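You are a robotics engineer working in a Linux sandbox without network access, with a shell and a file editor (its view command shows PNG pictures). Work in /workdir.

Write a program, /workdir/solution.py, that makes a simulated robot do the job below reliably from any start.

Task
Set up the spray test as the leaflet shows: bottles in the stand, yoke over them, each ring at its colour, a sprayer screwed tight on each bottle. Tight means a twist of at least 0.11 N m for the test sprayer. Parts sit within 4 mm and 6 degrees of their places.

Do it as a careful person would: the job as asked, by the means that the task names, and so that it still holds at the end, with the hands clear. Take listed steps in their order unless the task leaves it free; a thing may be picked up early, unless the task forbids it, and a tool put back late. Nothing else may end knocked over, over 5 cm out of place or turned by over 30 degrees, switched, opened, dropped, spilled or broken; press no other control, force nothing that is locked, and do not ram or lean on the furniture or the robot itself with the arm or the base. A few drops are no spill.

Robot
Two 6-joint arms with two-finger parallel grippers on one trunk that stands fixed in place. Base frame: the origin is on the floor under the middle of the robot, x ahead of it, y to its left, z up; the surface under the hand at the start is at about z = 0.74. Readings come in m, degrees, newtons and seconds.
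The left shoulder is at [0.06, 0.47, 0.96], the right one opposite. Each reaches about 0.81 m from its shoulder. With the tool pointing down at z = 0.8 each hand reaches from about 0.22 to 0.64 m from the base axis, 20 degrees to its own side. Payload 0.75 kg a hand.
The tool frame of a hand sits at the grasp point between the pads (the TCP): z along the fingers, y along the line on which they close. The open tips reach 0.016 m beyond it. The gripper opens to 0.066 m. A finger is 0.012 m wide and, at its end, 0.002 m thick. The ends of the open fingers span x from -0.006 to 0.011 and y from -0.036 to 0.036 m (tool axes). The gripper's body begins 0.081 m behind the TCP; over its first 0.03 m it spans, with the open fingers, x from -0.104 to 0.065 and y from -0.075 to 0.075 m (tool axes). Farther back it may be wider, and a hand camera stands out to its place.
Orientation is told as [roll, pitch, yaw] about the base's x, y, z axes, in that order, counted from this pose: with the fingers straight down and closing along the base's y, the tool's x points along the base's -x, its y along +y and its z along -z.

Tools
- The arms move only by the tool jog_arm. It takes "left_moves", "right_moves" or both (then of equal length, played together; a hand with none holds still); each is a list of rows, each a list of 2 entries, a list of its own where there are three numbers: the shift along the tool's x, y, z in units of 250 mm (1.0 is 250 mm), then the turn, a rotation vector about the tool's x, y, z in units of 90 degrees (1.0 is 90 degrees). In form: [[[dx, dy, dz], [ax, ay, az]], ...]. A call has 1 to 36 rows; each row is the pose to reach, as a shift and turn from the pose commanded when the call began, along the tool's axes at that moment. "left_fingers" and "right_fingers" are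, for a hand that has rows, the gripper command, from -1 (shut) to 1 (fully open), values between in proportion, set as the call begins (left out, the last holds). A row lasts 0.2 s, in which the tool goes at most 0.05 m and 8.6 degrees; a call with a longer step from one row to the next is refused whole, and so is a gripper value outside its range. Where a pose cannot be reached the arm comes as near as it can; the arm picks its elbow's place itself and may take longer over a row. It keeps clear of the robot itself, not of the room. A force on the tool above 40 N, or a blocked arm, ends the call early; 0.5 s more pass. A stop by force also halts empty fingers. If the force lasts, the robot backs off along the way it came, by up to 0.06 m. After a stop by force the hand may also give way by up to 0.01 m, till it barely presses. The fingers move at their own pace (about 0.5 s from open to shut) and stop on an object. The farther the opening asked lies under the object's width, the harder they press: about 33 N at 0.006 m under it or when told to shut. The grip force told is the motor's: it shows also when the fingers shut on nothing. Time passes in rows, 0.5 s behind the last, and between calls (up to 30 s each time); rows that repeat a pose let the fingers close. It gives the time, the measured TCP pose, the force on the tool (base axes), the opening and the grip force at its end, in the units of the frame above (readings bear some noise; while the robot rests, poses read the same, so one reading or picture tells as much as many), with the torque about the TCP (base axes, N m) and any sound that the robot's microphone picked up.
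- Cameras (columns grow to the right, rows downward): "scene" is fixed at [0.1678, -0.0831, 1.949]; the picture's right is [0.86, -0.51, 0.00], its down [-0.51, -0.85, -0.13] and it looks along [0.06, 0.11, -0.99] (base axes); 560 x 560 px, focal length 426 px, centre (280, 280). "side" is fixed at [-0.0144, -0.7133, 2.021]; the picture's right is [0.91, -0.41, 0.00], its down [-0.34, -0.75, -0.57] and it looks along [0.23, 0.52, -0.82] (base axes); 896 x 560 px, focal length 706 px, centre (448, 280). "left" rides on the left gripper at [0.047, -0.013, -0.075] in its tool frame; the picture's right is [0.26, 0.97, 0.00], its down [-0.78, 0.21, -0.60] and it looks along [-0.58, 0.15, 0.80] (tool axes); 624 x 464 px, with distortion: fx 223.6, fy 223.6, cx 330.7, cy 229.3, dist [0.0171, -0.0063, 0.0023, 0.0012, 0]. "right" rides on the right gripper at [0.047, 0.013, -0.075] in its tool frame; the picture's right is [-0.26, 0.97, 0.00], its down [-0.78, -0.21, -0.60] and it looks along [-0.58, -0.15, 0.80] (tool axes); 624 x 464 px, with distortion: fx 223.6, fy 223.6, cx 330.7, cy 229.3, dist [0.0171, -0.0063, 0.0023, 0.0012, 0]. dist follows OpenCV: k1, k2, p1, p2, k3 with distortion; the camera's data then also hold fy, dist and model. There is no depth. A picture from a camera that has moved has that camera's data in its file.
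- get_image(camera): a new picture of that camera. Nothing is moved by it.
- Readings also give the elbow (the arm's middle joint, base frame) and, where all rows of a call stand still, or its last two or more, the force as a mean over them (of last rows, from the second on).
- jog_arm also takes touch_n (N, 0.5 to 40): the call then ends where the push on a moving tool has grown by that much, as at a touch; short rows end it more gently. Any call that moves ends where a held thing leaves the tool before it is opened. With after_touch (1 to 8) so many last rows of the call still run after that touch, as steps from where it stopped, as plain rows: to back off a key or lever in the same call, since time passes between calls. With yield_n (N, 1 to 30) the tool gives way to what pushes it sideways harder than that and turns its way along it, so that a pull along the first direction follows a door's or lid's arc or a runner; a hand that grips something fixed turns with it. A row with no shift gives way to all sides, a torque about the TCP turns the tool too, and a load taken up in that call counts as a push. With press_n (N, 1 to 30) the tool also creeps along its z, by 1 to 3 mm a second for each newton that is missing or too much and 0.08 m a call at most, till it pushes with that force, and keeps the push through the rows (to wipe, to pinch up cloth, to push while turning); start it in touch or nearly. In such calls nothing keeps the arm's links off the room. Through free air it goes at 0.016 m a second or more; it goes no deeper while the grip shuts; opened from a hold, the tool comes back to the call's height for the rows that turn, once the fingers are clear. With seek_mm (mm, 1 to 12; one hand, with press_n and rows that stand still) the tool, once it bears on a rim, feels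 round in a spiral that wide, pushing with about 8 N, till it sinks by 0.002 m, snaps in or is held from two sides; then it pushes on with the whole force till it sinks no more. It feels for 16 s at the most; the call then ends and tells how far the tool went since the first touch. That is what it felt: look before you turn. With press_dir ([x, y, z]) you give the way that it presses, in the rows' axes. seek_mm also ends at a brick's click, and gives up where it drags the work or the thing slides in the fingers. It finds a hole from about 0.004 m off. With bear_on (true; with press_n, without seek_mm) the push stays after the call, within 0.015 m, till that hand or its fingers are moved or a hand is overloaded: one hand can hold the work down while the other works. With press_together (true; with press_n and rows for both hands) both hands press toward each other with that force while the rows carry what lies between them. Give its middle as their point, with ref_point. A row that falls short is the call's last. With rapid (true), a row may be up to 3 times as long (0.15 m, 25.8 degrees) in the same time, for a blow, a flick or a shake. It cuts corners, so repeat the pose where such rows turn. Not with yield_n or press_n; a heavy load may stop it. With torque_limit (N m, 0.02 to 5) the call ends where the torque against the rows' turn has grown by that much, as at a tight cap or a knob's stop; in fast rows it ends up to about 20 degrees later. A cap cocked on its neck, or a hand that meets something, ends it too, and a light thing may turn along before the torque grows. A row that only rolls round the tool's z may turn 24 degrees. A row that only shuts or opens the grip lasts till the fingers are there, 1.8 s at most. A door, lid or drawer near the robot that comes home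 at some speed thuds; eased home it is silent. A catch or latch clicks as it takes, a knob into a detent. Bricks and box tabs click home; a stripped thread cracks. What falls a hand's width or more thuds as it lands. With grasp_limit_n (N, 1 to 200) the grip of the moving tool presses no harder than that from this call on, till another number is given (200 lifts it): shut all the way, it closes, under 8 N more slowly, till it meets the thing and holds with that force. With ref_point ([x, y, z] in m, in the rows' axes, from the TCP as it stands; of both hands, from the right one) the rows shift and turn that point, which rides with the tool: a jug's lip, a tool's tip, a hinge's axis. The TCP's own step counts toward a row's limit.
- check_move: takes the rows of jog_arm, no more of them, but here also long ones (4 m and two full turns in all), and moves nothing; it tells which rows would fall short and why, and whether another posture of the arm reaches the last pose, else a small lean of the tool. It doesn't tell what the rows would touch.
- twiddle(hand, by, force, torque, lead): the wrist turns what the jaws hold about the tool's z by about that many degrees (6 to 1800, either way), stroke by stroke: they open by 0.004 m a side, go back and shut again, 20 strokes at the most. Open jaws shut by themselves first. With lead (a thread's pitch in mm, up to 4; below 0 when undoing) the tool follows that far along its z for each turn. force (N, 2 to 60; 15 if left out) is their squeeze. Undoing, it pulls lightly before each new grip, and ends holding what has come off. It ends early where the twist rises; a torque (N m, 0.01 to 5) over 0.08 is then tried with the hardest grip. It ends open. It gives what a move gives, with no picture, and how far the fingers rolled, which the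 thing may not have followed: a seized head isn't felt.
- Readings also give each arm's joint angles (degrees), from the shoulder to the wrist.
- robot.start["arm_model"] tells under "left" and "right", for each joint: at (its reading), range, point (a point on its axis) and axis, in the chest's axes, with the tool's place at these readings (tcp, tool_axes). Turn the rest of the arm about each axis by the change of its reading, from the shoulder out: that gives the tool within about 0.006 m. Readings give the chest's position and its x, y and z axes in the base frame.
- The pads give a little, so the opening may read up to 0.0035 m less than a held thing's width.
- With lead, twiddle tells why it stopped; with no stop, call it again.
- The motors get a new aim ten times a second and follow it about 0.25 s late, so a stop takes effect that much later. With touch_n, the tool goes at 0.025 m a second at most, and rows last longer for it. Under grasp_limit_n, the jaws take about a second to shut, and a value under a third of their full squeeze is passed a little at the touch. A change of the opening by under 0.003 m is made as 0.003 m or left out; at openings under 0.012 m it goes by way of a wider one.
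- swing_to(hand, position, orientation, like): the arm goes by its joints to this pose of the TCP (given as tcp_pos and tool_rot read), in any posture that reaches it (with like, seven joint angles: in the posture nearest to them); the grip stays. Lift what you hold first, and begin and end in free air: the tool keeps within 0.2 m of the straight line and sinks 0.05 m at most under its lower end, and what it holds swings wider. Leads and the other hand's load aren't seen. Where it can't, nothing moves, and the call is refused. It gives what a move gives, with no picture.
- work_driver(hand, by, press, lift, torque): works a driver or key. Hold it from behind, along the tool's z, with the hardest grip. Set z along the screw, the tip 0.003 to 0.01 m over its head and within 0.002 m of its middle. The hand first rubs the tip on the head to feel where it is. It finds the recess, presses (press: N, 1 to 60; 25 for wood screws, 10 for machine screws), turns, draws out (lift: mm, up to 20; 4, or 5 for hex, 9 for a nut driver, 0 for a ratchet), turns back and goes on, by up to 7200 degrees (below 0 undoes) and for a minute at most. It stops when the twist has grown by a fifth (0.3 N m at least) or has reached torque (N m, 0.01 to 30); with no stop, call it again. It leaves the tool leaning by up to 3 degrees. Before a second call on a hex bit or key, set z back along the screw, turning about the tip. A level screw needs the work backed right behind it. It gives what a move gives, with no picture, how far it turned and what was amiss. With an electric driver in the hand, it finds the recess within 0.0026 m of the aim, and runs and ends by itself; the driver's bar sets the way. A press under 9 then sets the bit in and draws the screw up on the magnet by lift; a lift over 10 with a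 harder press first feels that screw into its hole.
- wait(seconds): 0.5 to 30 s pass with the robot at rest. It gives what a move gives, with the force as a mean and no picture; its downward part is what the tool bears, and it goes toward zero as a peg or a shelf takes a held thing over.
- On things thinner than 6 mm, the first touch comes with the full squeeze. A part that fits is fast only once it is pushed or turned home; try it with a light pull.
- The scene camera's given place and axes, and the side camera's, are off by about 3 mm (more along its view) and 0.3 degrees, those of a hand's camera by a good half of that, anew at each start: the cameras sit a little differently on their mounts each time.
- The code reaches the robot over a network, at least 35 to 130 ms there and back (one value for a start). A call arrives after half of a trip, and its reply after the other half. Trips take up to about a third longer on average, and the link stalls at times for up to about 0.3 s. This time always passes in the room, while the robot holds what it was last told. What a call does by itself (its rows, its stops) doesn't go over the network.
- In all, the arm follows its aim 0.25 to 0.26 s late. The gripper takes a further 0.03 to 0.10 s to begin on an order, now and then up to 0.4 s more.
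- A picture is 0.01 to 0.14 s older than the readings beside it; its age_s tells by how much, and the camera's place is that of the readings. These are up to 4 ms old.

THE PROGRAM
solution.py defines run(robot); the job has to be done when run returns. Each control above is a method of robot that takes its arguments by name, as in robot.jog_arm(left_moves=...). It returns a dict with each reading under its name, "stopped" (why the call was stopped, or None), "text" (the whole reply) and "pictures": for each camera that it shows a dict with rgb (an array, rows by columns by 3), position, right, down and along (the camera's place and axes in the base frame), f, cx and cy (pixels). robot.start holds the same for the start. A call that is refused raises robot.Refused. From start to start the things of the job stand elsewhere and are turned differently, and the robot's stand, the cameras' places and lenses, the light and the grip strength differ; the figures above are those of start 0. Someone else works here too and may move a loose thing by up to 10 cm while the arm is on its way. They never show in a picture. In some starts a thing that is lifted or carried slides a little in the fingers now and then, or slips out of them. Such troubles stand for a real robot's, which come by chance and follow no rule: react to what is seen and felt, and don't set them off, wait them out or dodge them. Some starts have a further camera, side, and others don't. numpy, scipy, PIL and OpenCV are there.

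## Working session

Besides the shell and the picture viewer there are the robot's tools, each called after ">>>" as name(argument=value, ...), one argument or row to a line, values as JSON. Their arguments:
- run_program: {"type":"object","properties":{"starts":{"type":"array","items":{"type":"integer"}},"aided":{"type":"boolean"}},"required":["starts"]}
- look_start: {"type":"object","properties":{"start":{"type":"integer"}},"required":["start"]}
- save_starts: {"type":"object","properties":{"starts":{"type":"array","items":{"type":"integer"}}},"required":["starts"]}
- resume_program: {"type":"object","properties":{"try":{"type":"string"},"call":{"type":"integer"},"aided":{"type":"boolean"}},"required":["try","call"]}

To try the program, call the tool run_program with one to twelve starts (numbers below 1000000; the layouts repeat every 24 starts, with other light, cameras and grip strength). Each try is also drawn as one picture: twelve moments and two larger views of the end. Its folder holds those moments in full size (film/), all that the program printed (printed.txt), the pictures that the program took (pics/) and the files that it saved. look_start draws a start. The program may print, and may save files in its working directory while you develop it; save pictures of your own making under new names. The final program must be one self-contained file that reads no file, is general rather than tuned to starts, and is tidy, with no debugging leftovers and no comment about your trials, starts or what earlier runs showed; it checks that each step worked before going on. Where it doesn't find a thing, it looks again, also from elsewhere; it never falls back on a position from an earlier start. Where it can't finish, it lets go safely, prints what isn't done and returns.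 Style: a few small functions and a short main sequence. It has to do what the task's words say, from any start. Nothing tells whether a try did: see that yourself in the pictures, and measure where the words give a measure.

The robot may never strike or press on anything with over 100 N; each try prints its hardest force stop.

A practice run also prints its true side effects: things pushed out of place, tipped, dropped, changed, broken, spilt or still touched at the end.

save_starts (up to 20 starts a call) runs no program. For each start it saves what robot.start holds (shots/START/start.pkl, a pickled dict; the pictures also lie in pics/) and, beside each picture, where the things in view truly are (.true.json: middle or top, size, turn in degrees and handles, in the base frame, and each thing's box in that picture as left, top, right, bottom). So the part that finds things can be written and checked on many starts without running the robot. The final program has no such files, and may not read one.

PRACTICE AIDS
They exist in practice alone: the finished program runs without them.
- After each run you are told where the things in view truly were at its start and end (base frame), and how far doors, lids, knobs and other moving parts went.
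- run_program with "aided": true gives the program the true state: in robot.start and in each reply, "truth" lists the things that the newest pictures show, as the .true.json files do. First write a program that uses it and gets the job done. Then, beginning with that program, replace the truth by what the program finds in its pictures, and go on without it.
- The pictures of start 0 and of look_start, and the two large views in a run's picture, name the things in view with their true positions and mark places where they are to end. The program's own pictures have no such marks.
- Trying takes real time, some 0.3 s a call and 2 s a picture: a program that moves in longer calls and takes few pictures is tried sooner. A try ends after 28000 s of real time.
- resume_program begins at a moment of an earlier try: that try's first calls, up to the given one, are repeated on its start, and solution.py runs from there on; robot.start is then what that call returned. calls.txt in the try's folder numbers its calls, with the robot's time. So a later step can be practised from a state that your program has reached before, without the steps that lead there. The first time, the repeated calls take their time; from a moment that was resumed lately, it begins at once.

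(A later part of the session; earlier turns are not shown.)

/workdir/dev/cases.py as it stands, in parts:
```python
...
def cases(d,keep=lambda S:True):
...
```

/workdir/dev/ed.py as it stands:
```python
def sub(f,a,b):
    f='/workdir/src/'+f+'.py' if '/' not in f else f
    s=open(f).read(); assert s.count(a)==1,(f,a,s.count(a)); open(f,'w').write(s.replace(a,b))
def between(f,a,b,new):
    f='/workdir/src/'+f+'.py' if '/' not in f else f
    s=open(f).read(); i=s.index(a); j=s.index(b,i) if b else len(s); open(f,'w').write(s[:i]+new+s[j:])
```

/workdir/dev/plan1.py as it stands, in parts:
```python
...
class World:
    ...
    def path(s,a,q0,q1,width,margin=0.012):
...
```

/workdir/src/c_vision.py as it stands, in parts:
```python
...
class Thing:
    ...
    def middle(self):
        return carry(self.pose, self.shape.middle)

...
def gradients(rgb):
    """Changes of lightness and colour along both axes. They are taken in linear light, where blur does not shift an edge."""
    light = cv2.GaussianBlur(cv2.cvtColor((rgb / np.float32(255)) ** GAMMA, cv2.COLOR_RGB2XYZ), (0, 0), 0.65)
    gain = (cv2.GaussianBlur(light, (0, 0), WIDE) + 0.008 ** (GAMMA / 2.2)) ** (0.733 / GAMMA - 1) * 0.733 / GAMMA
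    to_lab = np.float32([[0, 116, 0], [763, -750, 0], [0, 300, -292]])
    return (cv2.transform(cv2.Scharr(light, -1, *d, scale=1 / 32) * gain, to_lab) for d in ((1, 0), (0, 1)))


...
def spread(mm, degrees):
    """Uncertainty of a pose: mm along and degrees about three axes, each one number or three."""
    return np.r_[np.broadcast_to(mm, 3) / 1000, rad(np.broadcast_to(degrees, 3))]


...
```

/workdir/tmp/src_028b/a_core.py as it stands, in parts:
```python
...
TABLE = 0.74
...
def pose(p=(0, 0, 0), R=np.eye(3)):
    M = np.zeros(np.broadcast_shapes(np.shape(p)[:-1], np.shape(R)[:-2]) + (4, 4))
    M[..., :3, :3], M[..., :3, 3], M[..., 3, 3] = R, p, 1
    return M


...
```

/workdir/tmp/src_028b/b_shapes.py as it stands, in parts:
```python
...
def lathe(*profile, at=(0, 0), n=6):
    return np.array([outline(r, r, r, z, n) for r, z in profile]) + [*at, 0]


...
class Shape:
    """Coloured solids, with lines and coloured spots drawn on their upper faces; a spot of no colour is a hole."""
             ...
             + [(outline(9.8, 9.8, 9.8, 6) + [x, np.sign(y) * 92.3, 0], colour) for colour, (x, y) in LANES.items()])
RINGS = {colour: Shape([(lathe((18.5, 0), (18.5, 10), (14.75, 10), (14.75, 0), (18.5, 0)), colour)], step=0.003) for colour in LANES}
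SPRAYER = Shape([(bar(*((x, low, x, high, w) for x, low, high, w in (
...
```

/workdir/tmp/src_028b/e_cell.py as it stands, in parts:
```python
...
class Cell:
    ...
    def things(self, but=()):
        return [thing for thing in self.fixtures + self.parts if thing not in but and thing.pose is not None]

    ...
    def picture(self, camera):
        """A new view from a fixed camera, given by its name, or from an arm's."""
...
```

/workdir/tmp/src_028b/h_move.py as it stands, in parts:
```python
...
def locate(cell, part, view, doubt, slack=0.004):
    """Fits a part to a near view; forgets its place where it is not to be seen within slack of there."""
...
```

```bash
cd /workdir && cat src/h_move.py src/i_screw.py
```

```text
from g_plan import *


# ---------------------------------------------------------------- keeping track of the parts

def rise(cell, arm):
    """Lifts the hand straight up, or back along the tool, as far as there is room."""
    if not arm.sure:
        arm.anchor()
    room, balls, tool = cell.room(arm), carried_balls(arm), arm.tool()
    steps = np.linspace(0, 0.1, 11)
    options = []
    for way in (shift(z=steps) @ tool, tool @ shift(z=-steps)):
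        q = arm.solve(way)
        n = np.argmax(np.r_[np.isnan(q[:, 0]), True])
        clear = room.clearance(q[:n], balls) if n else np.zeros(1)
        options += [way[k] for k in range(1, n) if clear[1:k + 1].min() > min(clear[0], 0.003) - 0.002]
    if options:
        arm.line(max(options, key=lambda M: M[2, 3]))


def look_around(cell, point, count=3):
    """Pictures of a point from several sides, by the arm that is nearer to it."""
    return sweep(cell, cell.arms[int(point[1] < 0)], [point] * count, 0.2, 0.3)


def recall(cell, part):
    """Looks for a part about where it was last seen."""
    middle = carry(part.last, part.shape.middle)
    search = Search(part.shape, best_views(cell.views, middle, 5), cell.things())
    note('recall', part.name)
    if len(search.views) > 1:
        seen = search.best([part.last, *search.climb(scattered(part.last, spread(10, 15), pose(middle), 4000), spread(5, 8))], spread(5, 8))
        if seen.share > 0.6 and credible(search, seen):
            part.pose = seen.pose
            refine(cell, part, search.views)


def search_round(cell, everywhere):
    """Looks for the missing parts near where they were, or all over the table."""
    for part in [part for part in missing(cell) if part.last is not None]:
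        look_around(cell, np.r_[part.last[:2, 3], TABLE + 0.04])
    for arm in cell.arms * everywhere:
        sweep(cell, arm, table_spots(cell, arm))
    cell.overview()
    for part in [part for part in missing(cell) if part.last is not None]:
        recall(cell, part)
    discover_all(cell)


def find_missing(cell):
    """Finds the parts whose places are unknown, keeping the hands high meanwhile."""
    for arm in cell.arms:
        if not arm.parked():
            rise(cell, arm)
        if arm.width < OPEN - 0.004:
            arm.grip(OPEN)
    cell.cover(TABLE + 0.12)
    try:
        for everywhere in (False, True, True, True):
            if missing(cell):
                search_round(cell, everywhere)
    finally:
        cell.unseen = []
    for part in missing(cell):
        part.last = None
    if missing(cell):
        raise Setback('not to be seen: ' + ', '.join(part.name for part in missing(cell)))


def survey(cell):
    """Finds the fixtures, learns the arms' errors and finds the parts."""
    cell.cover(0.925)
    find_fixtures(cell)
    cell.cover(0.925)
    for arm in cell.arms:
        calibrate(cell, arm)
        sweep(cell, arm, table_spots(cell, arm))
    cell.overview()
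    cell.parts = list_parts()
    discover_all(cell)
    for arm in 2 * cell.arms:
        adjust(cell, arm, [view for view in cell.views if view.camera is arm], False)
    for part in cell.parts:
        if part.pose is not None:
            refine(cell, part, best_views(cell.views, part.middle(), 7))
    cell.unseen = []
    if missing(cell):
        find_missing(cell)


def locate(cell, part, view, doubt, slack=0.004):
    """Fits a part to a near view; forgets its place where it is not to be seen within slack of there."""
    fit = likeliest(part.shape, part.pose, view, cell.things([part]), doubt, pose(part.middle()))
    moved = carry(fit.pose, part.shape.middle) - part.middle()
    note('locate', part.name, 'share %.2f count %d' % (fit.share, fit.count), moved * 1000, deg(gap(part.pose, fit.pose)[3:]))
    show('locate', view, [Thing('', part.shape, fit.pose)], cell.things([part]))
    if fit.share < 0.48 or norm(moved) > slack:
        part.forget()
        cell.views = [view]
        raise Setback(f'the {part.name} is not where it should be')
    part.pose = fit.pose


def drift(cell, view, things):
    """By how much these things seem shifted in a view: what the arm is still off in that posture."""
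    prior = np.eye(3) / 0.0015 ** 2
    normal, pull = prior.copy(), np.zeros(3)
    for thing in things:
        seen = Thing('', thing.shape, thing.pose)
        fit = Fit(seen, [view], cell.things([thing]), spread(1.5, 0.001), reaches=(4, 3, 2, 1.5))
        note('   drift', thing.name, 'share %.2f count %d' % (fit.share, fit.count), (seen.middle() - thing.middle()) * 1000)
        if fit.share > 0.4:
            normal += fit.information[:3, :3]
            pull += (fit.information[:3, :3] + prior) @ (seen.middle() - thing.middle())
    return np.linalg.solve(normal, pull)


def inspect(cell, arm):
    """Finds how the load sits in the hand, unless the fingers hide it; a bottle gives a little in the grip. Gives the view."""
    view, part, tool = cell.picture(arm), arm.load, arm.tool()
    squeeze = np.clip(1 - (arm.hold.width - arm.width) / 0.044, 0.9, 1) if part.shape is BOTTLE else 1
    expected, others = tool @ np.diag([1, squeeze, 1, 1]) @ inv(tool) @ part.pose, cell.things([part])
    doubt = spread((3.5, 1, 3.5), (4, 9, 6))
    fit = likeliest(part.shape, expected, view, others, doubt, tool)
    if fit.count >= 70 and fit.share < 0.62:
        search = OutlineSearch(part.shape, [view], others, expected)
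        starts = search.climb(scattered(expected, 2.5 * doubt, tool, 3000), spread(2, 4))
        fit = max([fit, *(likeliest(part.shape, M, view, others, doubt, tool) for M in starts)], key=lambda fit: fit.merit)
    note('inspect', part.name, 'share %.2f count %d width %.1f' % (fit.share, fit.count, arm.width * 1000), 'slid',
         gap(pose(), inv(tool) @ fit.pose @ inv(expected) @ tool) * [1000, 1000, 1000, 57.3, 57.3, 57.3])
    show('inspect', view, [Thing('', part.shape, fit.pose)], others)
    if fit.share > (0.45 if fit.count >= 70 else 0.8):
        part.pose = fit.pose @ inv(expected) @ part.pose
        arm.grasp = inv(part.pose) @ tool
    elif fit.count >= 70:
        raise Setback(f'the {part.name} is not to be seen in the hand')
    return view


# ---------------------------------------------------------------- moving the parts

def fetch(cell, move):
    """Takes the part and lifts it."""
    arm, part = move.arm, move.part
    if not arm.sure:
        arm.anchor()
    if abs(arm.width - move.grip.opening) > 0.003:
        arm.grip(move.grip.opening)
    cell.go(arm, arm.solve(part.pose @ move.grasp @ BACK[-1]))
    locate(cell, part, cell.picture(arm), spread(2, 2.5))
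    arm.line(part.pose @ move.grasp @ BACK[1], 0.01)
    lift, cell.views = lift_height(cell.room(arm, [part]), part), []
    arm.origin = Place(part.pose, (lift, 0.001))
    part.forget()
    if arm.feel(part.last @ move.grasp):
        raise Setback(f'the fingers do not get around the {part.name}')
    arm.grip(0)
    note('shut', round(arm.width * 1000, 1), 'lift', lift)
    if not max(move.grip.width - 0.006, 0.0012) < arm.width < move.grip.width + 0.004:
        raise Setback(f'the fingers did not shut on the {part.name}')
    arm.load, arm.hold, arm.grasp = part, move.grip, inv(part.last) @ arm.tool()
    arm.line(shift(z=lift) @ arm.tool(), 0.01)
    inspect(cell, arm)


def line_up(cell, arm, target, height):
    """Brings the load exactly over its target, by a picture of both. Gives the tool pose in which it would be at the target."""
    view, centre = inspect(cell, arm), cell.stand.middle()
    guides = [thing for thing in cell.things([arm.load]) if thing is cell.stand
              or max(norm(thing.middle()[:2] - target[:2, 3]), norm((thing.middle() - centre)[:2])) < 0.085]
    aim = pose(drift(cell, view, guides)) @ target
    note('offset', (aim - target)[:3, 3] * 1000, 'to mend', gap(arm.load.pose, shift(z=height) @ aim)[:3] * 1000, deg(gap(arm.load.pose, aim)[3:]))
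    arm.line(shift(z=height) @ aim @ arm.grasp)
    return aim @ arm.grasp


def work_in(arm, tool, tries):
    """Lowers the tool to a pose. Where the load lands on a rim, it is raised a little and tried again slightly to one side."""
    arm.feel(tool, 0.022)
    for k in range(tries):
        short = gap(tool, arm.tool())[2]
        if short < 0.005:
            return
        note('   peck', k, 'short %.1f' % (short * 1000))
        aside = turn(2, 2.4 * k)[:3, 0] * (0.0009 + 0.0002 * k)
        arm.goal = arm.q
        arm.line(pose(aside + (short + 0.004) * Z) @ tool, 0.007, 0.0)
        arm.feel(pose(aside) @ tool)


def back_out(arm, target, height):
    """Lifts the load straight up to a height over its target, if it is below that."""
    miss = gap(target, arm.load.pose)
    if norm(miss[:2]) < 0.03 and miss[2] < height:
        arm.goal = arm.q
        arm.line(shift(z=height - miss[2]) @ arm.tool(), 0.01)


def lower(cell, arm, place):
    """Brings the load over its place and lowers it. Tells whether it got there."""
    target, heights = place.poses[0], place.heights
    above = arm.solve(shift(z=heights[0] + np.array([0.02, 0.01, 0])) @ target @ arm.grasp)
    cell.go(arm, above[np.argmax(~np.isnan(above[:, 0]))])
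    arm.line(shift(z=heights[0]) @ target @ arm.grasp)
    k = 0
    for _ in range(len(heights) + 2):
        tool = line_up(cell, arm, target, heights[k])
        last = k == len(heights) - 2
        work_in(arm, shift(z=heights[k + 1]) @ tool, (last and place.exact) * (3 if arm.load.shape in (SPRAYER, YOKE) else 1))
        if last:
            inspect(cell, arm)
        miss = gap(target, arm.load.pose)
        note('lowered', k, miss[:3] * 1000, deg(miss[3:]))
        if last and miss[2] < place.caught and norm(miss[3:5]) < rad(15):
            return True
        if not last and miss[2] < heights[k + 1] + 0.007:
            k += 1
        else:
            back_out(arm, target, heights[k])
    return False


def release(cell, arm, place):
    """Lets go, draws the hand back and checks that the part stands where it was put."""
    part, opening = arm.load, arm.hold.opening
    arm.load, cell.views = None, []
    part.pose = place.poses[0]
    arm.grip(opening)
    try:
        arm.line(arm.tool() @ BACK[-1], 0.008)
    except Setback:
        rise(cell, arm)
    if place.exact:
        locate(cell, part, cell.picture(arm), spread(1.5, (2, 2, 10)))
        part.pose = place.poses[0] @ turn(2, heading(inv(place.poses[0]) @ part.pose))
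    else:
        part.shunts += 1
        locate(cell, part, cell.picture(arm), spread((4, 4, 1), (2, 2, 6)), 0.01)


def deliver(cell, arm, goal, due):
    """Puts the load at its goal, if that is due and the way it is held allows it; else on a free spot, or back where it was."""
    for attempt in range(4):
        planner = Planner(cell, arm.load)
        move = planner.direct(goal) if due and attempt < 2 else Move()
        if move.cost > FAIR:
            move = cheapest([move, planner.relay(goal)])
        place = arm.origin if move.cost == np.inf or attempt == 3 else move.place
        note('deliver', 'goal' if place.exact else 'back' if place is arm.origin else 'spot', 'cost %.1f' % move.cost, place.poses[0, :3, 3])
        try:
            if lower(cell, arm, place):
                break
        except Setback as trouble:
            note('setback', trouble)
            if not still_holds(cell, arm):
                raise
        cell.mishaps = np.r_[cell.mishaps, place.poses @ arm.grasp]
        back_out(arm, place.poses[0], place.heights[0])
    else:
        raise Setback(f'the {arm.load.name} cannot be put down')
    release(cell, arm, place)


def still_holds(cell, arm):
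    """Whether the load is still between the fingers; if not, its place counts as unknown."""
    if not arm.sure:
        arm.anchor()
    if arm.load and arm.width < 0.0012:
        arm.load.forget()
        arm.load, cell.views = None, []
    return arm.load is not None
from h_move import *


# ---------------------------------------------------------------- screwing a sprayer tight

THREAD = rad(452)  # from where a sprayer is set on to its hard stop; it is tight in the last 20 degrees
NOTCH, LIFT_OFF = rad(5), 0.04
# Where the shut fingers push the head round: direction of that end from the nozzle, radius and height of their circle,
# the notches behind it at which they come down and at which they meet it, and a cost.
LEVERS = ((0, 0.039, 0.164, 11, 5, 0.0), (0, 0.039, 0.164, 17, 5, 0.2), (np.pi, 0.03, 0.172, 18, 9, 0.6))


class Stroke:
    """Tool poses, a notch apart, in which the fingers go clockwise round a sprayer; after idle of them it turns along."""

    def __init__(self, arm, tools, idle):
        self.arm, self.tools, self.idle = arm, tools, idle


def strokes(arm, sprayer, lever):
    """The longest stroke that an arm can reach for each way of holding the hand, with its cost."""
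    end, radius, height, behind, meet, cost = lever
    hands = (around(np.arange(0, 50, 8))[:, None] @ turn(2, rad([0, 90, 180, 270]))).reshape(-1, 4, 4)
    hands = hands @ shift(z=0.012 / -hands[:, 2, 2] - 0.016)
    wanted = int(max(THREAD - sprayer.turned, rad(20)) / NOTCH) + 15
    angles = heading(sprayer.pose) + end - NOTCH * np.arange(-behind, wanted - meet)
    circle = shift(*sprayer.pose[:2, 3], TABLE + height) @ shift(radius * np.cos(angles), radius * np.sin(angles))
    tools, balls = circle[::4] @ hands[:, None], gripper_balls(0.001)[len(BODY_BALLS):]
    x, y, z = np.moveaxis(carry(tools, balls[:, :3]) - sprayer.pose[:3, 3], -1, 0)
    over_head = (np.hypot((np.hypot(x, y) - 0.013).clip(0), (z - 0.058).clip(0)) - balls[:, 3]).min(2) > -0.001
    q = arm.solve(tools)
    smooth = np.abs(np.diff(q, axis=1, prepend=q[:, :1])).max(2) < 0.4
    strains = np.maximum(strain(q), strain(arm.solve(shift(z=LIFT_OFF) @ tools)))
    strains = np.maximum.accumulate(np.where(over_head & smooth, strains, np.inf), 1)
    gains = 4 * np.arange(q.shape[1]) - behind + meet
    costs = cost + 1.5 * (np.pi - lean(hands))[:, None] + strains + np.where(gains < 8, np.inf, 5 * (1 - gains / gains[-1]))
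    costs[:, -1] -= 1 - 2 * cost
    for hand, row in zip(hands, costs):
        if row.min() < np.inf:
            yield row.min(), Stroke(arm, circle[:4 * row.argmin() + 1] @ hand, behind - meet)


def plan_stroke(cell, sprayer):
    balls, rooms = gripper_balls(0.001), {arm: (cell.room(arm, [sprayer], True), cell.room(arm, alone=True)) for arm in cell.arms}
    options = [option for arm in cell.arms for lever in LEVERS for option in strokes(arm, sprayer, lever)]
    for _, stroke in sorted(options, key=lambda option: option[0]):
        arm, tools = stroke.arm, stroke.tools
        q, down = arm.solve(tools), arm.solve(shift(z=np.linspace(0, LIFT_OFF, 4)) @ tools[0])
        if not np.isnan(np.r_[q, down]).any() and rooms[arm][1].clearance(down, balls).min() > 0.002:
            if rooms[arm][0].clearance(q[:73:4], balls).min() > 0.002:
                return stroke
    raise Setback('no hand can turn the sprayer')


def crank(arm, tools, free):
    """Goes through the poses till the sprayer holds the fingers back; the first free ones in longer strides.
    Gives the last pose's index and whether it was held back."""
    k, lags, push = 0, {0: 0.0}, 0.0
    while k < len(tools) - 1:
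        stop = min(k + (5 if k < free else 2 if push < 5 else 1), len(tools) - 1)
        arm.follow(arm.solve(tools[k + 1:stop + 1]), 0.008, 0.0)
        k, way = stop, unit(tools[stop, :3, 3] - tools[stop - 1, :3, 3])
        lags[k], push = -arm.miss()[:3] @ way, -arm.force @ way
        stalled = lags[k] - np.interp(k - 3, list(lags), list(lags.values())) > 0.006
        note('   crank', k, 'lag %.1f push %.1f z %.1f' % (lags[k] * 1000, push, arm.miss()[2] * 1000), arm.force)
        if lags[k] > (0.006 if push > 13 else 0.013 if stalled else 0.022):
            return k, True
    return k, False


def tighten(cell, sprayer):
    """Turns a seated sprayer by one stroke. It is tight where it has held the fingers back and a picture shows it at its stop."""
    stroke, before = plan_stroke(cell, sprayer), sprayer.pose
    arm, tools = stroke.arm, stroke.tools
    note('crank', arm.side, 'tilt %.0f' % (180 - deg(lean(tools[0]))), 'yaw %.0f idle %d steps %d' % (deg(heading(before)), stroke.idle, len(tools)))
    cell.go(arm, arm.solve(shift(z=LIFT_OFF) @ tools[0]))
    arm.grip(0)
    cell.views = []
    sprayer.forget()
    if arm.feel(tools[0]):
        raise Setback('the fingers do not get beside the sprayer')
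    k, held = crank(arm, tools, stroke.idle + (THREAD - sprayer.turned) / NOTCH - 12)
    slack = int(norm(arm.miss()[:3]) / 0.003)
    arm.follow(arm.solve(tools[max(k - 2 - slack, 0):k][::-1]), 0.008, 0.0)
    arm.line(shift(z=LIFT_OFF) @ arm.tool(arm.goal), 0.01)
    arm.grip(OPEN)
    view, gone = cell.picture(arm), NOTCH * (k - stroke.idle - slack)
    search = OutlineSearch(SPRAYER, [view], cell.things(), before @ turn(2, -gone))
    poses = shift(*before[:2, 3], TABLE + 0.113) @ turn(2, rad(np.arange(0, 360, 3)))
    seen = search.best(search.climb(poses, spread(1, (1, 1, 3)), 3), spread(2, (2, 2, 10)))
    turned = gone + wrap(heading(before) - heading(seen.pose) - gone)
    note('cranked', k, held, 'share %.2f gone %.0f turned %.0f lean %.1f' % (seen.share, deg(gone), deg(turned), deg(lean(seen.pose))), (seen.pose[:3, 3] - before[:3, 3]) * 1000)
    show('cranked', view, [seen], cell.things())
    sprayer.turned += turned if seen.share > 0.4 else gone
    if seen.share < 0.4:
        raise Setback('the sprayer is not to be seen after turning it')
    sprayer.pose = seen.pose
    at_stop = abs(sprayer.turned - THREAD) < rad(9) or abs(turned) < rad(5)
    sprayer.tight = held and at_stop and abs(gone - turned) < rad(25)
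    if not sprayer.tight and (turned < rad(10) or sprayer.turned > THREAD + np.pi):
        raise Setback('the sprayer does not come tight')
```

```bash
cd /workdir && cat src/j_main.py; cat tmp/r1.py; cat tmp/r2.py; cat dev/cases.py; cat dev/build.py; cat dev/stub.py; cat dev/hooks.py
```

```text
from i_screw import *


# ---------------------------------------------------------------- the job

STEPS = ([(BOTTLE, lane) for lane in ('red', 'blue', 'yellow', 'green')] + [(YOKE, None)]
         + [(shape, lane) for lane, shape in RINGS.items()] + [(SPRAYER, lane) for lane in LANES])
MOST_SETBACKS = 14


def seated(cell, shape, lane):
    """The part that sits at this step's place, if any."""
    place = seat(cell, shape, lane)
    return next((part for part in cell.parts if part.shape is shape and place.holds(part)), None)


def open_steps(cell):
    return [(shape, lane) for shape, lane in STEPS for part in [seated(cell, shape, lane)]
            if part is None or (shape is SPRAYER and not part.tight)]


def loose_parts(cell):
    placed = [seated(cell, *step) for step in STEPS]
    return [part for part in cell.parts if part.pose is not None and part not in placed]


def goal_of(cell, part):
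    """The place that a part of this kind goes to next."""
    return seat(cell, *next(step for step in [*open_steps(cell), *STEPS] if step[0] is part.shape))


def nearest_first(parts, points, within):
    tree = cKDTree(points)
    distances = np.array([tree.query(part.points())[0].min() for part in parts])
    return [parts[k] for k in np.argsort(distances) if distances[k] < within]


def shut_in(cell):
    """The parts beside the stand that could hardly be taken any more once it is full."""
    coming = [Thing('', shape, M) for shape, lane in STEPS for M in seat(cell, shape, lane).poses[::12]]
    near = nearest_first([part for part in loose_parts(cell) if part.shape not in (BOTTLE, YOKE)], cell.stand.points(), 0.05)
    return [part for part in near if not part.shunts and Planner(cell, part, coming).ease() > max(4.5, Planner(cell, part).ease() + 1.5)]


def in_the_way(cell, shape, place, move):
    """The loose parts that are better put aside before this move to the place, the most pressing first."""
    others = [part for part in loose_parts(cell) if part is not move.part]
    path = carry(shift(z=np.arange(0, place.heights[0], 0.005)) @ place.poses[0], shape.points).reshape(-1, 3)
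    found = nearest_first(others, path, 0.005) + ([] if seated(cell, YOKE, None) else shut_in(cell))
    if move.cost > HARD:
        for part in [part for part in loose_parts(cell) if part.shape is shape]:
            found += nearest_first([other for other in others if other is not part], part.points(), 0.045)
        found += nearest_first(others, path, 0.1)
    return found


def next_move(cell, shape, place):
    """The move that takes a part of this shape to the place or nearer to it, or else one that makes room for that."""
    planners = [Planner(cell, part) for part in loose_parts(cell) if part.shape is shape]
    move = cheapest(planner.direct(place) for planner in planners)
    if move.cost > FAIR:
        move = cheapest([move, *(planner.relay(place) for planner in planners)])
    queue = list(dict.fromkeys(in_the_way(cell, shape, place, move)))
    for other in queue:
        planner = Planner(cell, other)
        aside = Move() if planner.covered or other.shunts > 3 else planner.relay(goal_of(cell, other))
        if aside.cost < np.inf:
            return aside, False
        queue += [part for part in nearest_first(loose_parts(cell), other.points(), 0.03) if part not in [*queue, move.part]]
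    if move.cost == np.inf:
        raise Setback('no hand can take the part')
    return move, True


def work(cell, shape, lane):
    """Does one move toward a step of the job."""
    part = seated(cell, shape, lane)
    at_hand = part or any(other.shape is shape for other in loose_parts(cell))
    if not at_hand or any(other.last is not None for other in missing(cell)):
        return find_missing(cell)
    if part:
        return tighten(cell, part)
    move, due = next_move(cell, shape, seat(cell, shape, lane))
    note('=== move', move.part.name, lane if due else 'ASIDE', move.arm.side, 'grip', GRIPS[move.part.shape].index(move.grip), 'cost %.1f' % move.cost,
         'tilt %.0f/%.0f' % (180 - deg(lean(move.part.pose @ move.grasp)), 180 - deg(lean(move.place.poses[0] @ move.grasp))), move.part.middle(), move.place.poses[0, :3, 3])
    goal = goal_of(cell, move.part)
    cell.mishaps = np.r_[cell.mishaps, [move.part.pose @ move.grasp]]
    try:
        fetch(cell, move)
    except Setback:
        if not still_holds(cell, move.arm):
            raise
    deliver(cell, move.arm, goal, due)
    cell.mishaps = np.r_[cell.mishaps, move.place.poses @ move.grasp]


def free_hands(cell):
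    """After a setback: sets down whatever is between the fingers right where it is, lets go of it and lifts the hands."""
    for arm in cell.arms:
        if still_holds(cell, arm):
            with suppress(Setback):
                arm.feel(shift(z=TABLE - lowest(arm.load.shape, arm.load.pose)) @ arm.tool(arm.goal))
            arm.load.forget()
            arm.load, cell.views = None, []
        if arm.width < 0.04:
            arm.grip(arm.width + 0.014)
        if not arm.parked():
            rise(cell, arm)


def report(cell):
    names = {BOTTLE: 'bottle in the {} lane', YOKE: 'yoke over the bottles', SPRAYER: 'sprayer screwed tight in the {} lane'}
    left = [names.get(shape, '{} ring at its colour').format(lane) for shape, lane in (open_steps(cell) if cell.parts else STEPS)]
    print('Not done: ' + '; '.join(left) if left else 'The spray test is set up.')


def run(robot):
    cell, setbacks = Cell(robot), 0
    troubles = (Setback, robot.Refused, ValueError)
    while setbacks < MOST_SETBACKS and (not cell.parts or open_steps(cell)):
        try:
            if not cell.parts:
                survey(cell)
            else:
                work(cell, *open_steps(cell)[0])
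            judge(cell)
        except troubles as trouble:
            print('Setback:', trouble)
            note('SETBACK', trouble)
            setbacks += 1
            with suppress(*troubles):
                free_hands(cell)
    with suppress(*troubles):
        cell.park()
    judge(cell, True)
    report(cell)
import sys; sys.path[:0]=['/workdir/dev']
from cases import *
np.set_printoptions(precision=2,suppress=True,linewidth=200)
ims=[]
for run in sys.argv[1:]:
  acc={}
  for S,cell,arm,part in cases(run,lambda S:S['kind']=='locate' and 'ring' in S['name']):
    if part.middle()[2]>.76: continue
    view=cell.picture(arm); others=cell.things([part]); t=Thing('',part.shape,shift(*part.pose[:2,3],TABLE))
    Fit(t,[view],others,spread((3,3,.02),(.02,.02,1)),None,(5,4,3,2,1.5,1.5))
    p,al=view.edges(t,others); px,n,lever=view.across(t.pose,p,al); m,c=view.match(px,n,1.5)
    radial=unit(p*[1,1,0]); g=(lever*radial).sum(1); out=np.hypot(*p[:,:2].T)>.0165; top=p[:,2]>.009; bot=p[:,2]<.001
    far=(radial@(t.pose[:3,3]-view.pose[:3,3]))>0
    for nm,k in dict(outTopFar=out&top&far,outTopNear=out&top&~far,outBot=out&bot,inTopFar=~out&top&far,inTopNear=~out&top&~far,inBot=~out&bot).items():
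        k=k&(c>.2)&(np.abs(m)<2.5); acc.setdefault(nm,[]).extend((m*np.sign(g))[k])
    if run.endswith('28'): ims.append(overlay(view,[t],others,size=450))
  print(run,{k:'%.2f(%d)'%(np.median(v),len(v)) for k,v in acc.items()})
  if run.endswith('28'): mont(ims[:3],3,'/workdir/tmp/m.png')
import sys; sys.path[:0]=['/workdir/dev']
from cases import *
np.set_printoptions(precision=2,suppress=True,linewidth=200); acc={}
for run in sys.argv[1:]:
  for S,cell,arm,part in cases(run):
    if S['after'] is None: continue
    view=cell.picture(arm); others=cell.things([part]); tool=arm.tool()
    sq=np.clip(1-(arm.hold.width-arm.width)/0.044,0.9,1) if part.shape is BOTTLE and S['kind']=='inspect' else 1
    E=tool@np.diag([1,sq,1,1])@inv(tool)@S['after']; t=Thing('',part.shape,E)
    f=Fit(t,[view],others,spread(3,4),tool,(3,2,1.5,1.5))
    if f.count>70: acc.setdefault((S['name'].split()[-1],S['kind'],'low' if part.middle()[2]<.8 and S['kind']=='locate' else ''),[]).append((f.share,(t.middle()-part.middle())[2]*1000))
for k in sorted(acc): a=np.array(acc[k]); print(k,len(a),'share %.3f p10 %.2f'%(a[:,0].mean(),np.percentile(a[:,0],10)),'dz %.2f sd %.2f'%(np.median(a[:,1]),a[:,1].std()))
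import sys,glob,pickle,builtins,time; sys.path[:0]=['/workdir/src','/workdir/dev']
from fake import *
from rec import calls
builtins.show=builtins.judge=builtins.note=lambda *a:None
from j_main import *
from viz import overlay,label
from mont import mont
def cases(d,keep=lambda S:True):
    d='/workdir/runs/'+d.split('/')[-1]; start=next(calls(d))[2]; cell=Cell(Kin(start)); cell.robot=Still(start,{})
    with open(d+'/cases.pkl','rb') as f:
        while True:
            try: S=pickle.load(f)
            except EOFError: return
            cell.parts=list_parts(); S['name']=cell.parts[S['part']].name; S['run']=d.split('/')[-1]
            if not keep(S): continue
            cell.fixed,cell.tints,cell.views=S['fixed'],S['tints'],[]
            cell.fixtures=[Thing(n,sh,p) for (n,sh),p in zip((('stand',STAND),('rack',RACK),('leaflet',LEAFLET)),S['fixtures'])]; cell.stand,cell.leaflet=cell.fixtures[0],cell.fixtures[-1]
            for p,(a,b) in zip(cell.parts,S['parts']): p.pose,p.last=a,b
            for a,(q,e,w,m) in zip(cell.arms,S['arms']): a.q,a.goal,a.errors,a.width,a.mount,a.load=q,q,e,w,m,None
            arm,part=cell.arms[S['arm']],cell.parts[S['part']]; cell.robot.pics=S['picture']
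            if S['kind']=='inspect': arm.load,arm.hold,arm.grasp=part,GRIPS[part.shape][S['grip']],inv(part.pose)@arm.tool()
            yield S,cell,arm,part
def slid(arm,A,B): return gap(pose(),inv(arm.tool())@B@inv(A)@arm.tool())*[1000,1000,1000,57.3,57.3,57.3]
"""concatenates src/*.py into one file, without the development hooks"""
import ast,glob,sys,re
HEAD='''"""Sets up the spray test: bottles into the stand, the yoke over them, the rings, and a sprayer screwed tight on each bottle.

The parts are found by fitting their shapes to the pictures. Each arm learns its own errors by looking at the stand.
Every part is looked at before it is taken, in the hand, and after it is let go; what is not as planned is looked for anew.
"""
'''
out=[HEAD]
for f in sorted(glob.glob('/workdir/src/[a-z]_*.py')):
    s=open(f).read(); lines=s.split('\n'); drop=set()
    for n in ast.walk(ast.parse(s)):
        hook=isinstance(n,ast.Expr) and isinstance(n.value,ast.Call) and getattr(n.value.func,'id','') in('note','show','judge')
        if hook or isinstance(n,ast.ImportFrom) and n.names[0].name=='*': drop|=set(range(n.lineno-1,n.end_lineno))
    out.append('\n'.join(l for i,l in enumerate(lines) if i not in drop).strip('\n')+'\n\n\n')
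text=''.join(out).rstrip('\n')+'\n'; tree=ast.parse(text)
open(sys.argv[1] if len(sys.argv)>1 else '/workdir/solution.py','w').write(text)
# lint: names never read
words=re.findall(r'\w+',text)
for n in ast.walk(tree):
    if isinstance(n,(ast.FunctionDef,ast.ClassDef)) and words.count(n.name)<2 and not n.name.startswith('__') and n.name!='run': print('unused def',n.name)
    if isinstance(n,ast.FunctionDef):
        st={x.id for x in ast.walk(n) if isinstance(x,ast.Name) and isinstance(x.ctx,ast.Store)}|{a.arg for a in n.args.args}
        ld={x.id for x in ast.walk(n) if isinstance(x,ast.Name) and isinstance(x.ctx,ast.Load)}
        if st-ld-{'_','self'}: print('unused in',n.name,st-ld-{'_','self'})
for n in tree.body:
    if isinstance(n,ast.Assign):
        for x in ast.walk(n.targets[0]):
            if isinstance(x,ast.Name) and words.count(x.id)<2: print('unused const',x.id)
print(text.count('\n'),'lines; over 140 wide:',sum(len(l)>140 for l in text.split('\n')))
import sys; sys.path[:0]=['/workdir/src','/workdir/dev']
import hooks, j_main
def run(robot):
    j_main.run(hooks.install(robot))
"""development hooks: note / show / judge, and a recording robot"""
import sys,builtins,time,pickle,os; sys.path[:0]=['/workdir/src','/workdir/dev']
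import numpy as np
from rec import Rec
import viz
from viz import overlay,label
from PIL import Image
from a_core import *
class Watch(Rec):
    def __init__(s,robot): s.truth={}; s.clock=0; super().__init__(robot)
    def put(s,name,kw,r):
        super().put(name,kw,r); s.clock=r.get('clock',s.clock)
        if name!='get_image' and name!='start':
            for l in r['text'].split('\n'):
                if any(w in l for w in('sound','hear','thud','click','crack','left the','slip')) and 'sound' in l.lower() or r['stopped'] and 'stop' in l.lower(): note('   !! call',s.n,l[:200])
            if r['stopped']: note('   !! call',s.n,'stopped',r['stopped'])
        if r.get('truth'): s.truth=r['truth']
def install(robot):
    import shutil; shutil.copytree('/workdir/src','src',dirs_exist_ok=True,ignore=shutil.ignore_patterns('__pycache__'))
    log=open('log.txt','w'); os.makedirs('shown',exist_ok=True); n=[0]; holder=[]
    def note(*a):
        w=holder[0] if holder else None
        print('[%4d %4.0f]'%((w.n,w.clock) if w else (0,0)),*a,file=log,flush=True)
    def show(tag,view,things,others):
        n[0]+=1; im=label(overlay(view,things,[o for o in others if o.pose is not None],crop=1,zoom=1),'%d %s call %d'%(n[0],tag,holder[0].n))
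        Image.fromarray(im).save('shown/%03d.jpg'%n[0],quality=90)
    def judge(cell,final=False):
        pickle.dump(dict(errors=[a.errors for a in cell.arms],fixed=cell.fixed,tints=cell.tints,fixtures=[f.pose for f in cell.fixtures],bias=[a.bias for a in cell.arms],
            parts=[(p.name,p.pose,p.last,p.turned,p.tight) for p in cell.parts]),open('state_%04d.pkl'%holder[0].n,'wb'))
        if final: note('cpu',time.process_time())
    builtins.note,builtins.show,builtins.judge=note,show,judge
    holder.append(Watch(robot)); return holder[0]
```

```bash
cd /workdir && export OMP_NUM_THREADS=1 OPENBLAS_NUM_THREADS=1 && PYTHONPATH=dev python - <<'E'
from ed import *
between('src/c_vision.py','import os\n','class View:','''def gradients(rgb):
    """Changes of lightness and colour along both axes. They are taken in linear light, where blur does not shift an edge."""
    light = cv2.GaussianBlur(cv2.cvtColor((rgb / np.float32(255)) ** 2.2, cv2.COLOR_RGB2XYZ), (0, 0), 0.65)
    gain = (cv2.GaussianBlur(light, (0, 0), 3) + 0.008) ** (-2 / 3) / 3
    to_lab = np.float32([[0, 116, 0], [763, -750, 0], [0, 300, -292]])
    return (cv2.transform(cv2.Scharr(light, -1, *d, scale=1 / 32) * gain, to_lab) for d in ((1, 0), (0, 1)))


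''')
E
sed -n 40,62p src/c_vision.py; cat dev/ed.py; ls runs | tail -12; time python tmp/r2.py 027_start42 027_start44 027_start26 027_start38 028_start28 028_start41 028_start45 028_start46;  python tmp/r1.py 027_start42 027_start44 027_start26 027_start38 028_start28 028_start41 028_start45 028_start46
```

```text
def camera_pose(picture):
    axes = np.transpose([picture[k] for k in ('right', 'down', 'along')])
    return pose(picture['position'], Rotation.from_matrix(axes).as_matrix())


def gradients(rgb):
    """Changes of lightness and colour along both axes. They are taken in linear light, where blur does not shift an edge."""
    light = cv2.GaussianBlur(cv2.cvtColor((rgb / np.float32(255)) ** 2.2, cv2.COLOR_RGB2XYZ), (0, 0), 0.65)
    gain = (cv2.GaussianBlur(light, (0, 0), 3) + 0.008) ** (-2 / 3) / 3
    to_lab = np.float32([[0, 116, 0], [763, -750, 0], [0, 300, -292]])
    return (cv2.transform(cv2.Scharr(light, -1, *d, scale=1 / 32) * gain, to_lab) for d in ((1, 0), (0, 1)))


class View:
    """A picture, the place it was taken from, and the parts of the robot that stand in it."""

    def __init__(self, picture, place, table=None):
        self.pose, self.screens = place, []
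        self.f, self.centre = picture['f'], np.array([picture['cx'], picture['cy']]) - 0.5
        self.rgb = picture['rgb']
        self.size = np.array(self.rgb.shape[1::-1])
        if picture.get('dist') is not None:
def sub(f,a,b):
    f='/workdir/src/'+f+'.py' if '/' not in f else f
    s=open(f).read(); assert s.count(a)==1,(f,a,s.count(a)); open(f,'w').write(s.replace(a,b))
def between(f,a,b,new):
    f='/workdir/src/'+f+'.py' if '/' not in f else f
    s=open(f).read(); i=s.index(a); j=s.index(b,i) if b else len(s); open(f,'w').write(s[:i]+new+s[j:])
026_start11
026_start3
026_start7
026_start8
027_start26
027_start38
027_start42
027_start44
028_start28
028_start41
028_start45
028_start46
('bottle', 'inspect', '') 98 share 0.900 p10 0.84 dz 0.12 sd 1.31
('bottle', 'locate', '') 32 share 0.916 p10 0.88 dz -0.25 sd 0.26
('bottle', 'locate', 'low') 32 share 0.868 p10 0.80 dz -0.38 sd 0.51
('ring', 'inspect', '') 120 share 0.925 p10 0.88 dz 0.33 sd 0.62
('ring', 'locate', '') 32 share 0.931 p10 0.92 dz -0.28 sd 0.43
('ring', 'locate', 'low') 44 share 0.917 p10 0.85 dz -1.57 sd 0.74
('sprayer', 'inspect', '') 196 share 0.766 p10 0.62 dz 0.14 sd 1.44
('sprayer', 'locate', '') 42 share 0.738 p10 0.67 dz 0.56 sd 0.53
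('sprayer', 'locate', 'low') 77 share 0.792 p10 0.70 dz -0.70 sd 0.85
('yoke', 'inspect', '') 26 share 0.905 p10 0.84 dz 0.04 sd 1.04
('yoke', 'locate', '') 7 share 0.885 p10 0.86 dz 0.00 sd 0.15
('yoke', 'locate', 'low') 8 share 0.949 p10 0.93 dz 0.31 sd 0.33
027_start42 {'outTopFar': '-0.05(144)', 'outTopNear': '0.14(156)', 'outBot': '-0.02(122)', 'inTopFar': '-0.28(144)', 'inTopNear': '-0.21(156)', 'inBot': '0.04(126)'}
027_start44 {'outTopFar': '-0.22(96)', 'outTopNear': '0.01(102)', 'outBot': '-0.38(80)', 'inTopFar': '-0.80(96)', 'inTopNear': '-0.24(102)', 'inBot': '0.14(89)'}
027_start26 {'outTopFar': '-0.41(96)', 'outTopNear': '-0.11(91)', 'outBot': '-0.52(50)', 'inTopFar': '-0.84(96)', 'inTopNear': '-0.44(101)', 'inBot': '0.04(89)'}
027_start38 {'outTopFar': '-0.14(144)', 'outTopNear': '0.41(154)', 'outBot': '-0.68(94)', 'inTopFar': '-0.91(143)', 'inTopNear': '-0.67(154)', 'inBot': '0.01(142)'}
028_start28 {'outTopFar': '-0.50(96)', 'outTopNear': '0.06(102)', 'outBot': '-0.70(70)', 'inTopFar': '-1.24(96)', 'inTopNear': '-0.62(102)', 'inBot': '0.16(78)'}
028_start41 {'outTopFar': '-0.15(192)', 'outTopNear': '0.11(207)', 'outBot': '-0.48(123)', 'inTopFar': '-0.49(192)', 'inTopNear': '-0.58(208)', 'inBot': '-0.11(185)'}
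028_start45 {'outTopFar': '-0.31(144)', 'outTopNear': '-0.03(156)', 'outBot': '-0.43(123)', 'inTopFar': '-0.85(145)', 'inTopNear': '-0.31(155)', 'inBot': '0.00(129)'}
028_start46 {'outTopFar': '-0.33(127)', 'outTopNear': '0.02(150)', 'outBot': '-0.37(118)', 'inTopFar': '-0.79(141)', 'inTopNear': '-0.50(145)', 'inBot': '0.05(104)'}
real	0m29.800s
user	0m27.127s
sys	0m2.638s
```

```bash
cd /workdir && export OMP_NUM_THREADS=1 OPENBLAS_NUM_THREADS=1 && cat > tmp/r3.py <<'E'
import sys; sys.path[:0]=['/workdir/dev']
from cases import *
import b_shapes
np.set_printoptions(precision=2,suppress=True,linewidth=200)
opts=[(18.5,14.75,10),(18.35,14.55,10),(18.3,14.4,10),(18.2,14.4,10),(18.3,14.5,9.7),(18.3,14.5,10.3)]
sh={o:Shape([(lathe((o[0],0),(o[0],o[2]),(o[1],o[2]),(o[1],0),(o[0],0)),'red')],step=0.003) for o in opts}
acc={}
for run in sys.argv[1:]:
  for S,cell,arm,part in cases(run,lambda S:S['kind']=='locate' and 'ring' in S['name']):
    if S['after'] is None: continue
    view=cell.picture(arm); others=cell.things([part]); low=part.middle()[2]<.76
    if not low and part.middle()[2]<.83: continue
    for o in opts:
        t=Thing('',sh[o],S['after']); f=Fit(t,[view],others,spread(3,4),None,(3,2,1.5,1.5,1,1))
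        acc.setdefault((low,o),[]).append((f.share,(t.pose[2,3]-(TABLE if low else TABLE+.0993))*1000))
for k in sorted(acc): a=np.array(acc[k]); print(k,len(a),'share %.3f p10 %.2f'%(a[:,0].mean(),np.percentile(a[:,0],10)),'dz %.2f sd %.2f'%(np.median(a[:,1]),a[:,1].std()))
E
time python tmp/r3.py 027_start42 027_start44 027_start26 027_start38 028_start28 028_start41 028_start45 028_start46; grep -h -i -m2 -A12 '"ring' shots/0/pics/*scene.true.json | head -40
```

```text
(np.False_, (18.2, 14.4, 10)) 32 share 0.937 p10 0.92 dz 1.16 sd 0.60
(np.False_, (18.3, 14.4, 10)) 32 share 0.934 p10 0.90 dz 0.74 sd 0.52
(np.False_, (18.3, 14.5, 9.7)) 32 share 0.938 p10 0.92 dz 1.00 sd 0.52
(np.False_, (18.3, 14.5, 10.3)) 32 share 0.923 p10 0.88 dz 0.51 sd 0.53
(np.False_, (18.35, 14.55, 10)) 32 share 0.936 p10 0.92 dz 0.49 sd 0.49
(np.False_, (18.5, 14.75, 10)) 32 share 0.930 p10 0.90 dz -0.10 sd 0.41
(np.True_, (18.2, 14.4, 10)) 44 share 0.923 p10 0.85 dz 0.12 sd 0.79
(np.True_, (18.3, 14.4, 10)) 44 share 0.928 p10 0.85 dz -0.25 sd 0.74
(np.True_, (18.3, 14.5, 9.7)) 44 share 0.926 p10 0.86 dz -0.02 sd 0.70
(np.True_, (18.3, 14.5, 10.3)) 44 share 0.915 p10 0.85 dz -0.73 sd 0.73
(np.True_, (18.35, 14.55, 10)) 44 share 0.920 p10 0.86 dz -0.63 sd 0.69
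(np.True_, (18.5, 14.75, 10)) 44 share 0.907 p10 0.83 dz -1.35 sd 0.62
real	0m6.759s
user	0m6.393s
sys	0m0.360s
```

```bash
cd /workdir && export OMP_NUM_THREADS=1 OPENBLAS_NUM_THREADS=1 && PYTHONPATH=dev python - <<'E'
from ed import *
sub('b_shapes','lathe((18.5, 0), (18.5, 10), (14.75, 10), (14.75, 0), (18.5, 0))','lathe((18.3, 0), (18.3, 9.9), (14.5, 9.9), (14.5, 0), (18.3, 0))')
sub('h_move','locate(cell, part, cell.picture(arm), spread(2, 2.5))','locate(cell, part, cell.picture(arm), spread((2, 2, 0.7), 2.5))')
E
cat tmp/t4.py; (time python tmp/t4.py 0 1 2 3 4 5 6 7 8 9 10 11 > tmp/t4a.txt 2>&1 &  python tmp/t4.py 12 13 14 15 16 17 18 19 20 21 22 23 > tmp/t4b.txt 2>&1; wait); cat tmp/t4a.txt tmp/t4b.txt | cut -c1-220
```

```text
import sys; sys.path[:0]=['/workdir/src','/workdir/dev']
from data import *
from f_find import *
import builtins
for s in map(int,sys.argv[1:]):
    cell,truth=load(s,side=s%2==0); cell.parts=list_parts(); t=time.time(); out=[]; sh=[]
    log=[]; builtins.note=lambda *a:log.append(' '.join(map(str,a)))
    discover_all(cell); n=len(log)
    for p in cell.parts:
        if p.pose is not None: refine(cell,p,best_views(cell.views,p.middle(),7))
    t=time.time()-t
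    for p in cell.parts:
        d,a,tr=compare(cell,p,truth) if p.pose is not None else (np.ones(3)*99,0,None)
        if norm(d)>2.5 or (abs(a)>3): out+=['%s err %s %.1f'%(p.name,d,a)]
        if p.pose is None: out+=[l for l in log if l.startswith(p.name)]
    print(s,'%.1fs'%t,n,np.array([p.share for p in cell.parts]),out)

0 11.1s 26 [0.89 0.82 0.84 0.77 0.79 0.75 0.78 0.8  0.69 0.8  0.73 0.84 0.86] []
1 21.6s 28 [0.86 0.77 0.82 0.78 0.79 0.83 0.75 0.69 0.61 0.8  0.84 0.81 0.87] []
2 11.4s 26 [0.84 0.73 0.83 0.74 0.73 0.77 0.67 0.76 0.8  0.66 0.73 0.72 0.8 ] []
3 10.4s 26 [0.86 0.79 0.72 0.75 0.71 0.77 0.7  0.76 0.75 0.8  0.77 0.79 0.83] []
4 14.7s 26 [0.83 0.73 0.76 0.68 0.66 0.71 0.7  0.7  0.75 0.67 0.73 0.68 0.58] []
5 20.4s 32 [0.86 0.78 0.73 0.71 0.63 0.68 0.74 0.7  0.63 0.68 0.76 0.75 0.64] []
6 9.7s 26 [0.8  0.75 0.75 0.71 0.72 0.67 0.78 0.64 0.7  0.8  0.8  0.77 0.81] []
7 9.6s 26 [0.91 0.85 0.85 0.79 0.75 0.77 0.77 0.65 0.76 0.81 0.82 0.8  0.88] []
8 17.6s 30 [0.84 0.73 0.79 0.76 0.71 0.72 0.65 0.75 0.67 0.81 0.79 0.73 0.77] []
9 10.2s 26 [0.92 0.78 0.79 0.75 0.8  0.71 0.69 0.7  0.76 0.74 0.78 0.86 0.84] []
10 23.9s 26 [0.86 0.8  0.78 0.79 0.82 0.69 0.63 0.73 0.67 0.74 0.82 0.79 0.83] []
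11 16.3s 26 [0.71 0.72 0.75 0.64 0.63 0.7  0.68 0.68 0.73 0.72 0.7  0.74 0.73] []
12 20.6s 32 [0.87 0.75 0.76 0.73 0.74 0.72 0.68 0.6  0.75 0.69 0.84 0.82 0.8 ] []
13 14.6s 26 [0.85 0.84 0.81 0.72 0.76 0.69 0.77 0.72 0.65 0.68 0.8  0.82 0.81] []
14 10.2s 26 [0.85 0.78 0.77 0.71 0.72 0.78 0.75 0.75 0.66 0.75 0.81 0.77 0.8 ] []
15 10.0s 26 [0.95 0.81 0.79 0.79 0.78 0.73 0.69 0.7  0.76 0.81 0.86 0.88 0.87] []
16 25.9s 34 [0.82 0.69 0.64 0.7  0.79 0.69 0.69 0.75 0.62 0.65 0.74 0.71 0.75] ['bottle err [-1.62  2.1   0.03] 0.0']
17 17.8s 30 [0.87 0.77 0.78 0.77 0.79 0.69 0.61 0.71 0.72 0.68 0.83 0.83 0.8 ] []
18 15.3s 26 [0.85 0.68 0.62 0.66 0.66 0.72 0.73 0.72 0.63 0.7  0.72 0.68 0.61] []
19 16.6s 30 [0.88 0.79 0.78 0.73 0.75 0.7  0.64 0.72 0.7  0.73 0.88 0.7  0.82] []
20 14.7s 28 [0.9  0.78 0.8  0.81 0.77 0.76 0.69 0.66 0.77 0.82 0.85 0.77 0.84] []
21 9.3s 26 [0.88 0.78 0.73 0.74 0.71 0.74 0.67 0.73 0.68 0.66 0.78 0.69 0.73] ['sprayer err [ 0.89 -0.09  2.59] 1.7']
22 10.9s 26 [0.85 0.81 0.76 0.73 0.74 0.76 0.69 0.77 0.76 0.63 0.81 0.83 0.82] []
23 15.1s 28 [0.91 0.81 0.76 0.74 0.77 0.64 0.77 0.71 0.64 0.68 0.73 0.73 0.73] ['sprayer err [ 2.07 -1.45 -1.24] 0.1']
real	3m10.181s
user	3m8.070s
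sys	0m0.661s
```

```bash
cd /workdir && python dev/build.py && python -c "import solution"
```

```text
1896 lines; over 140 wide: 2
```

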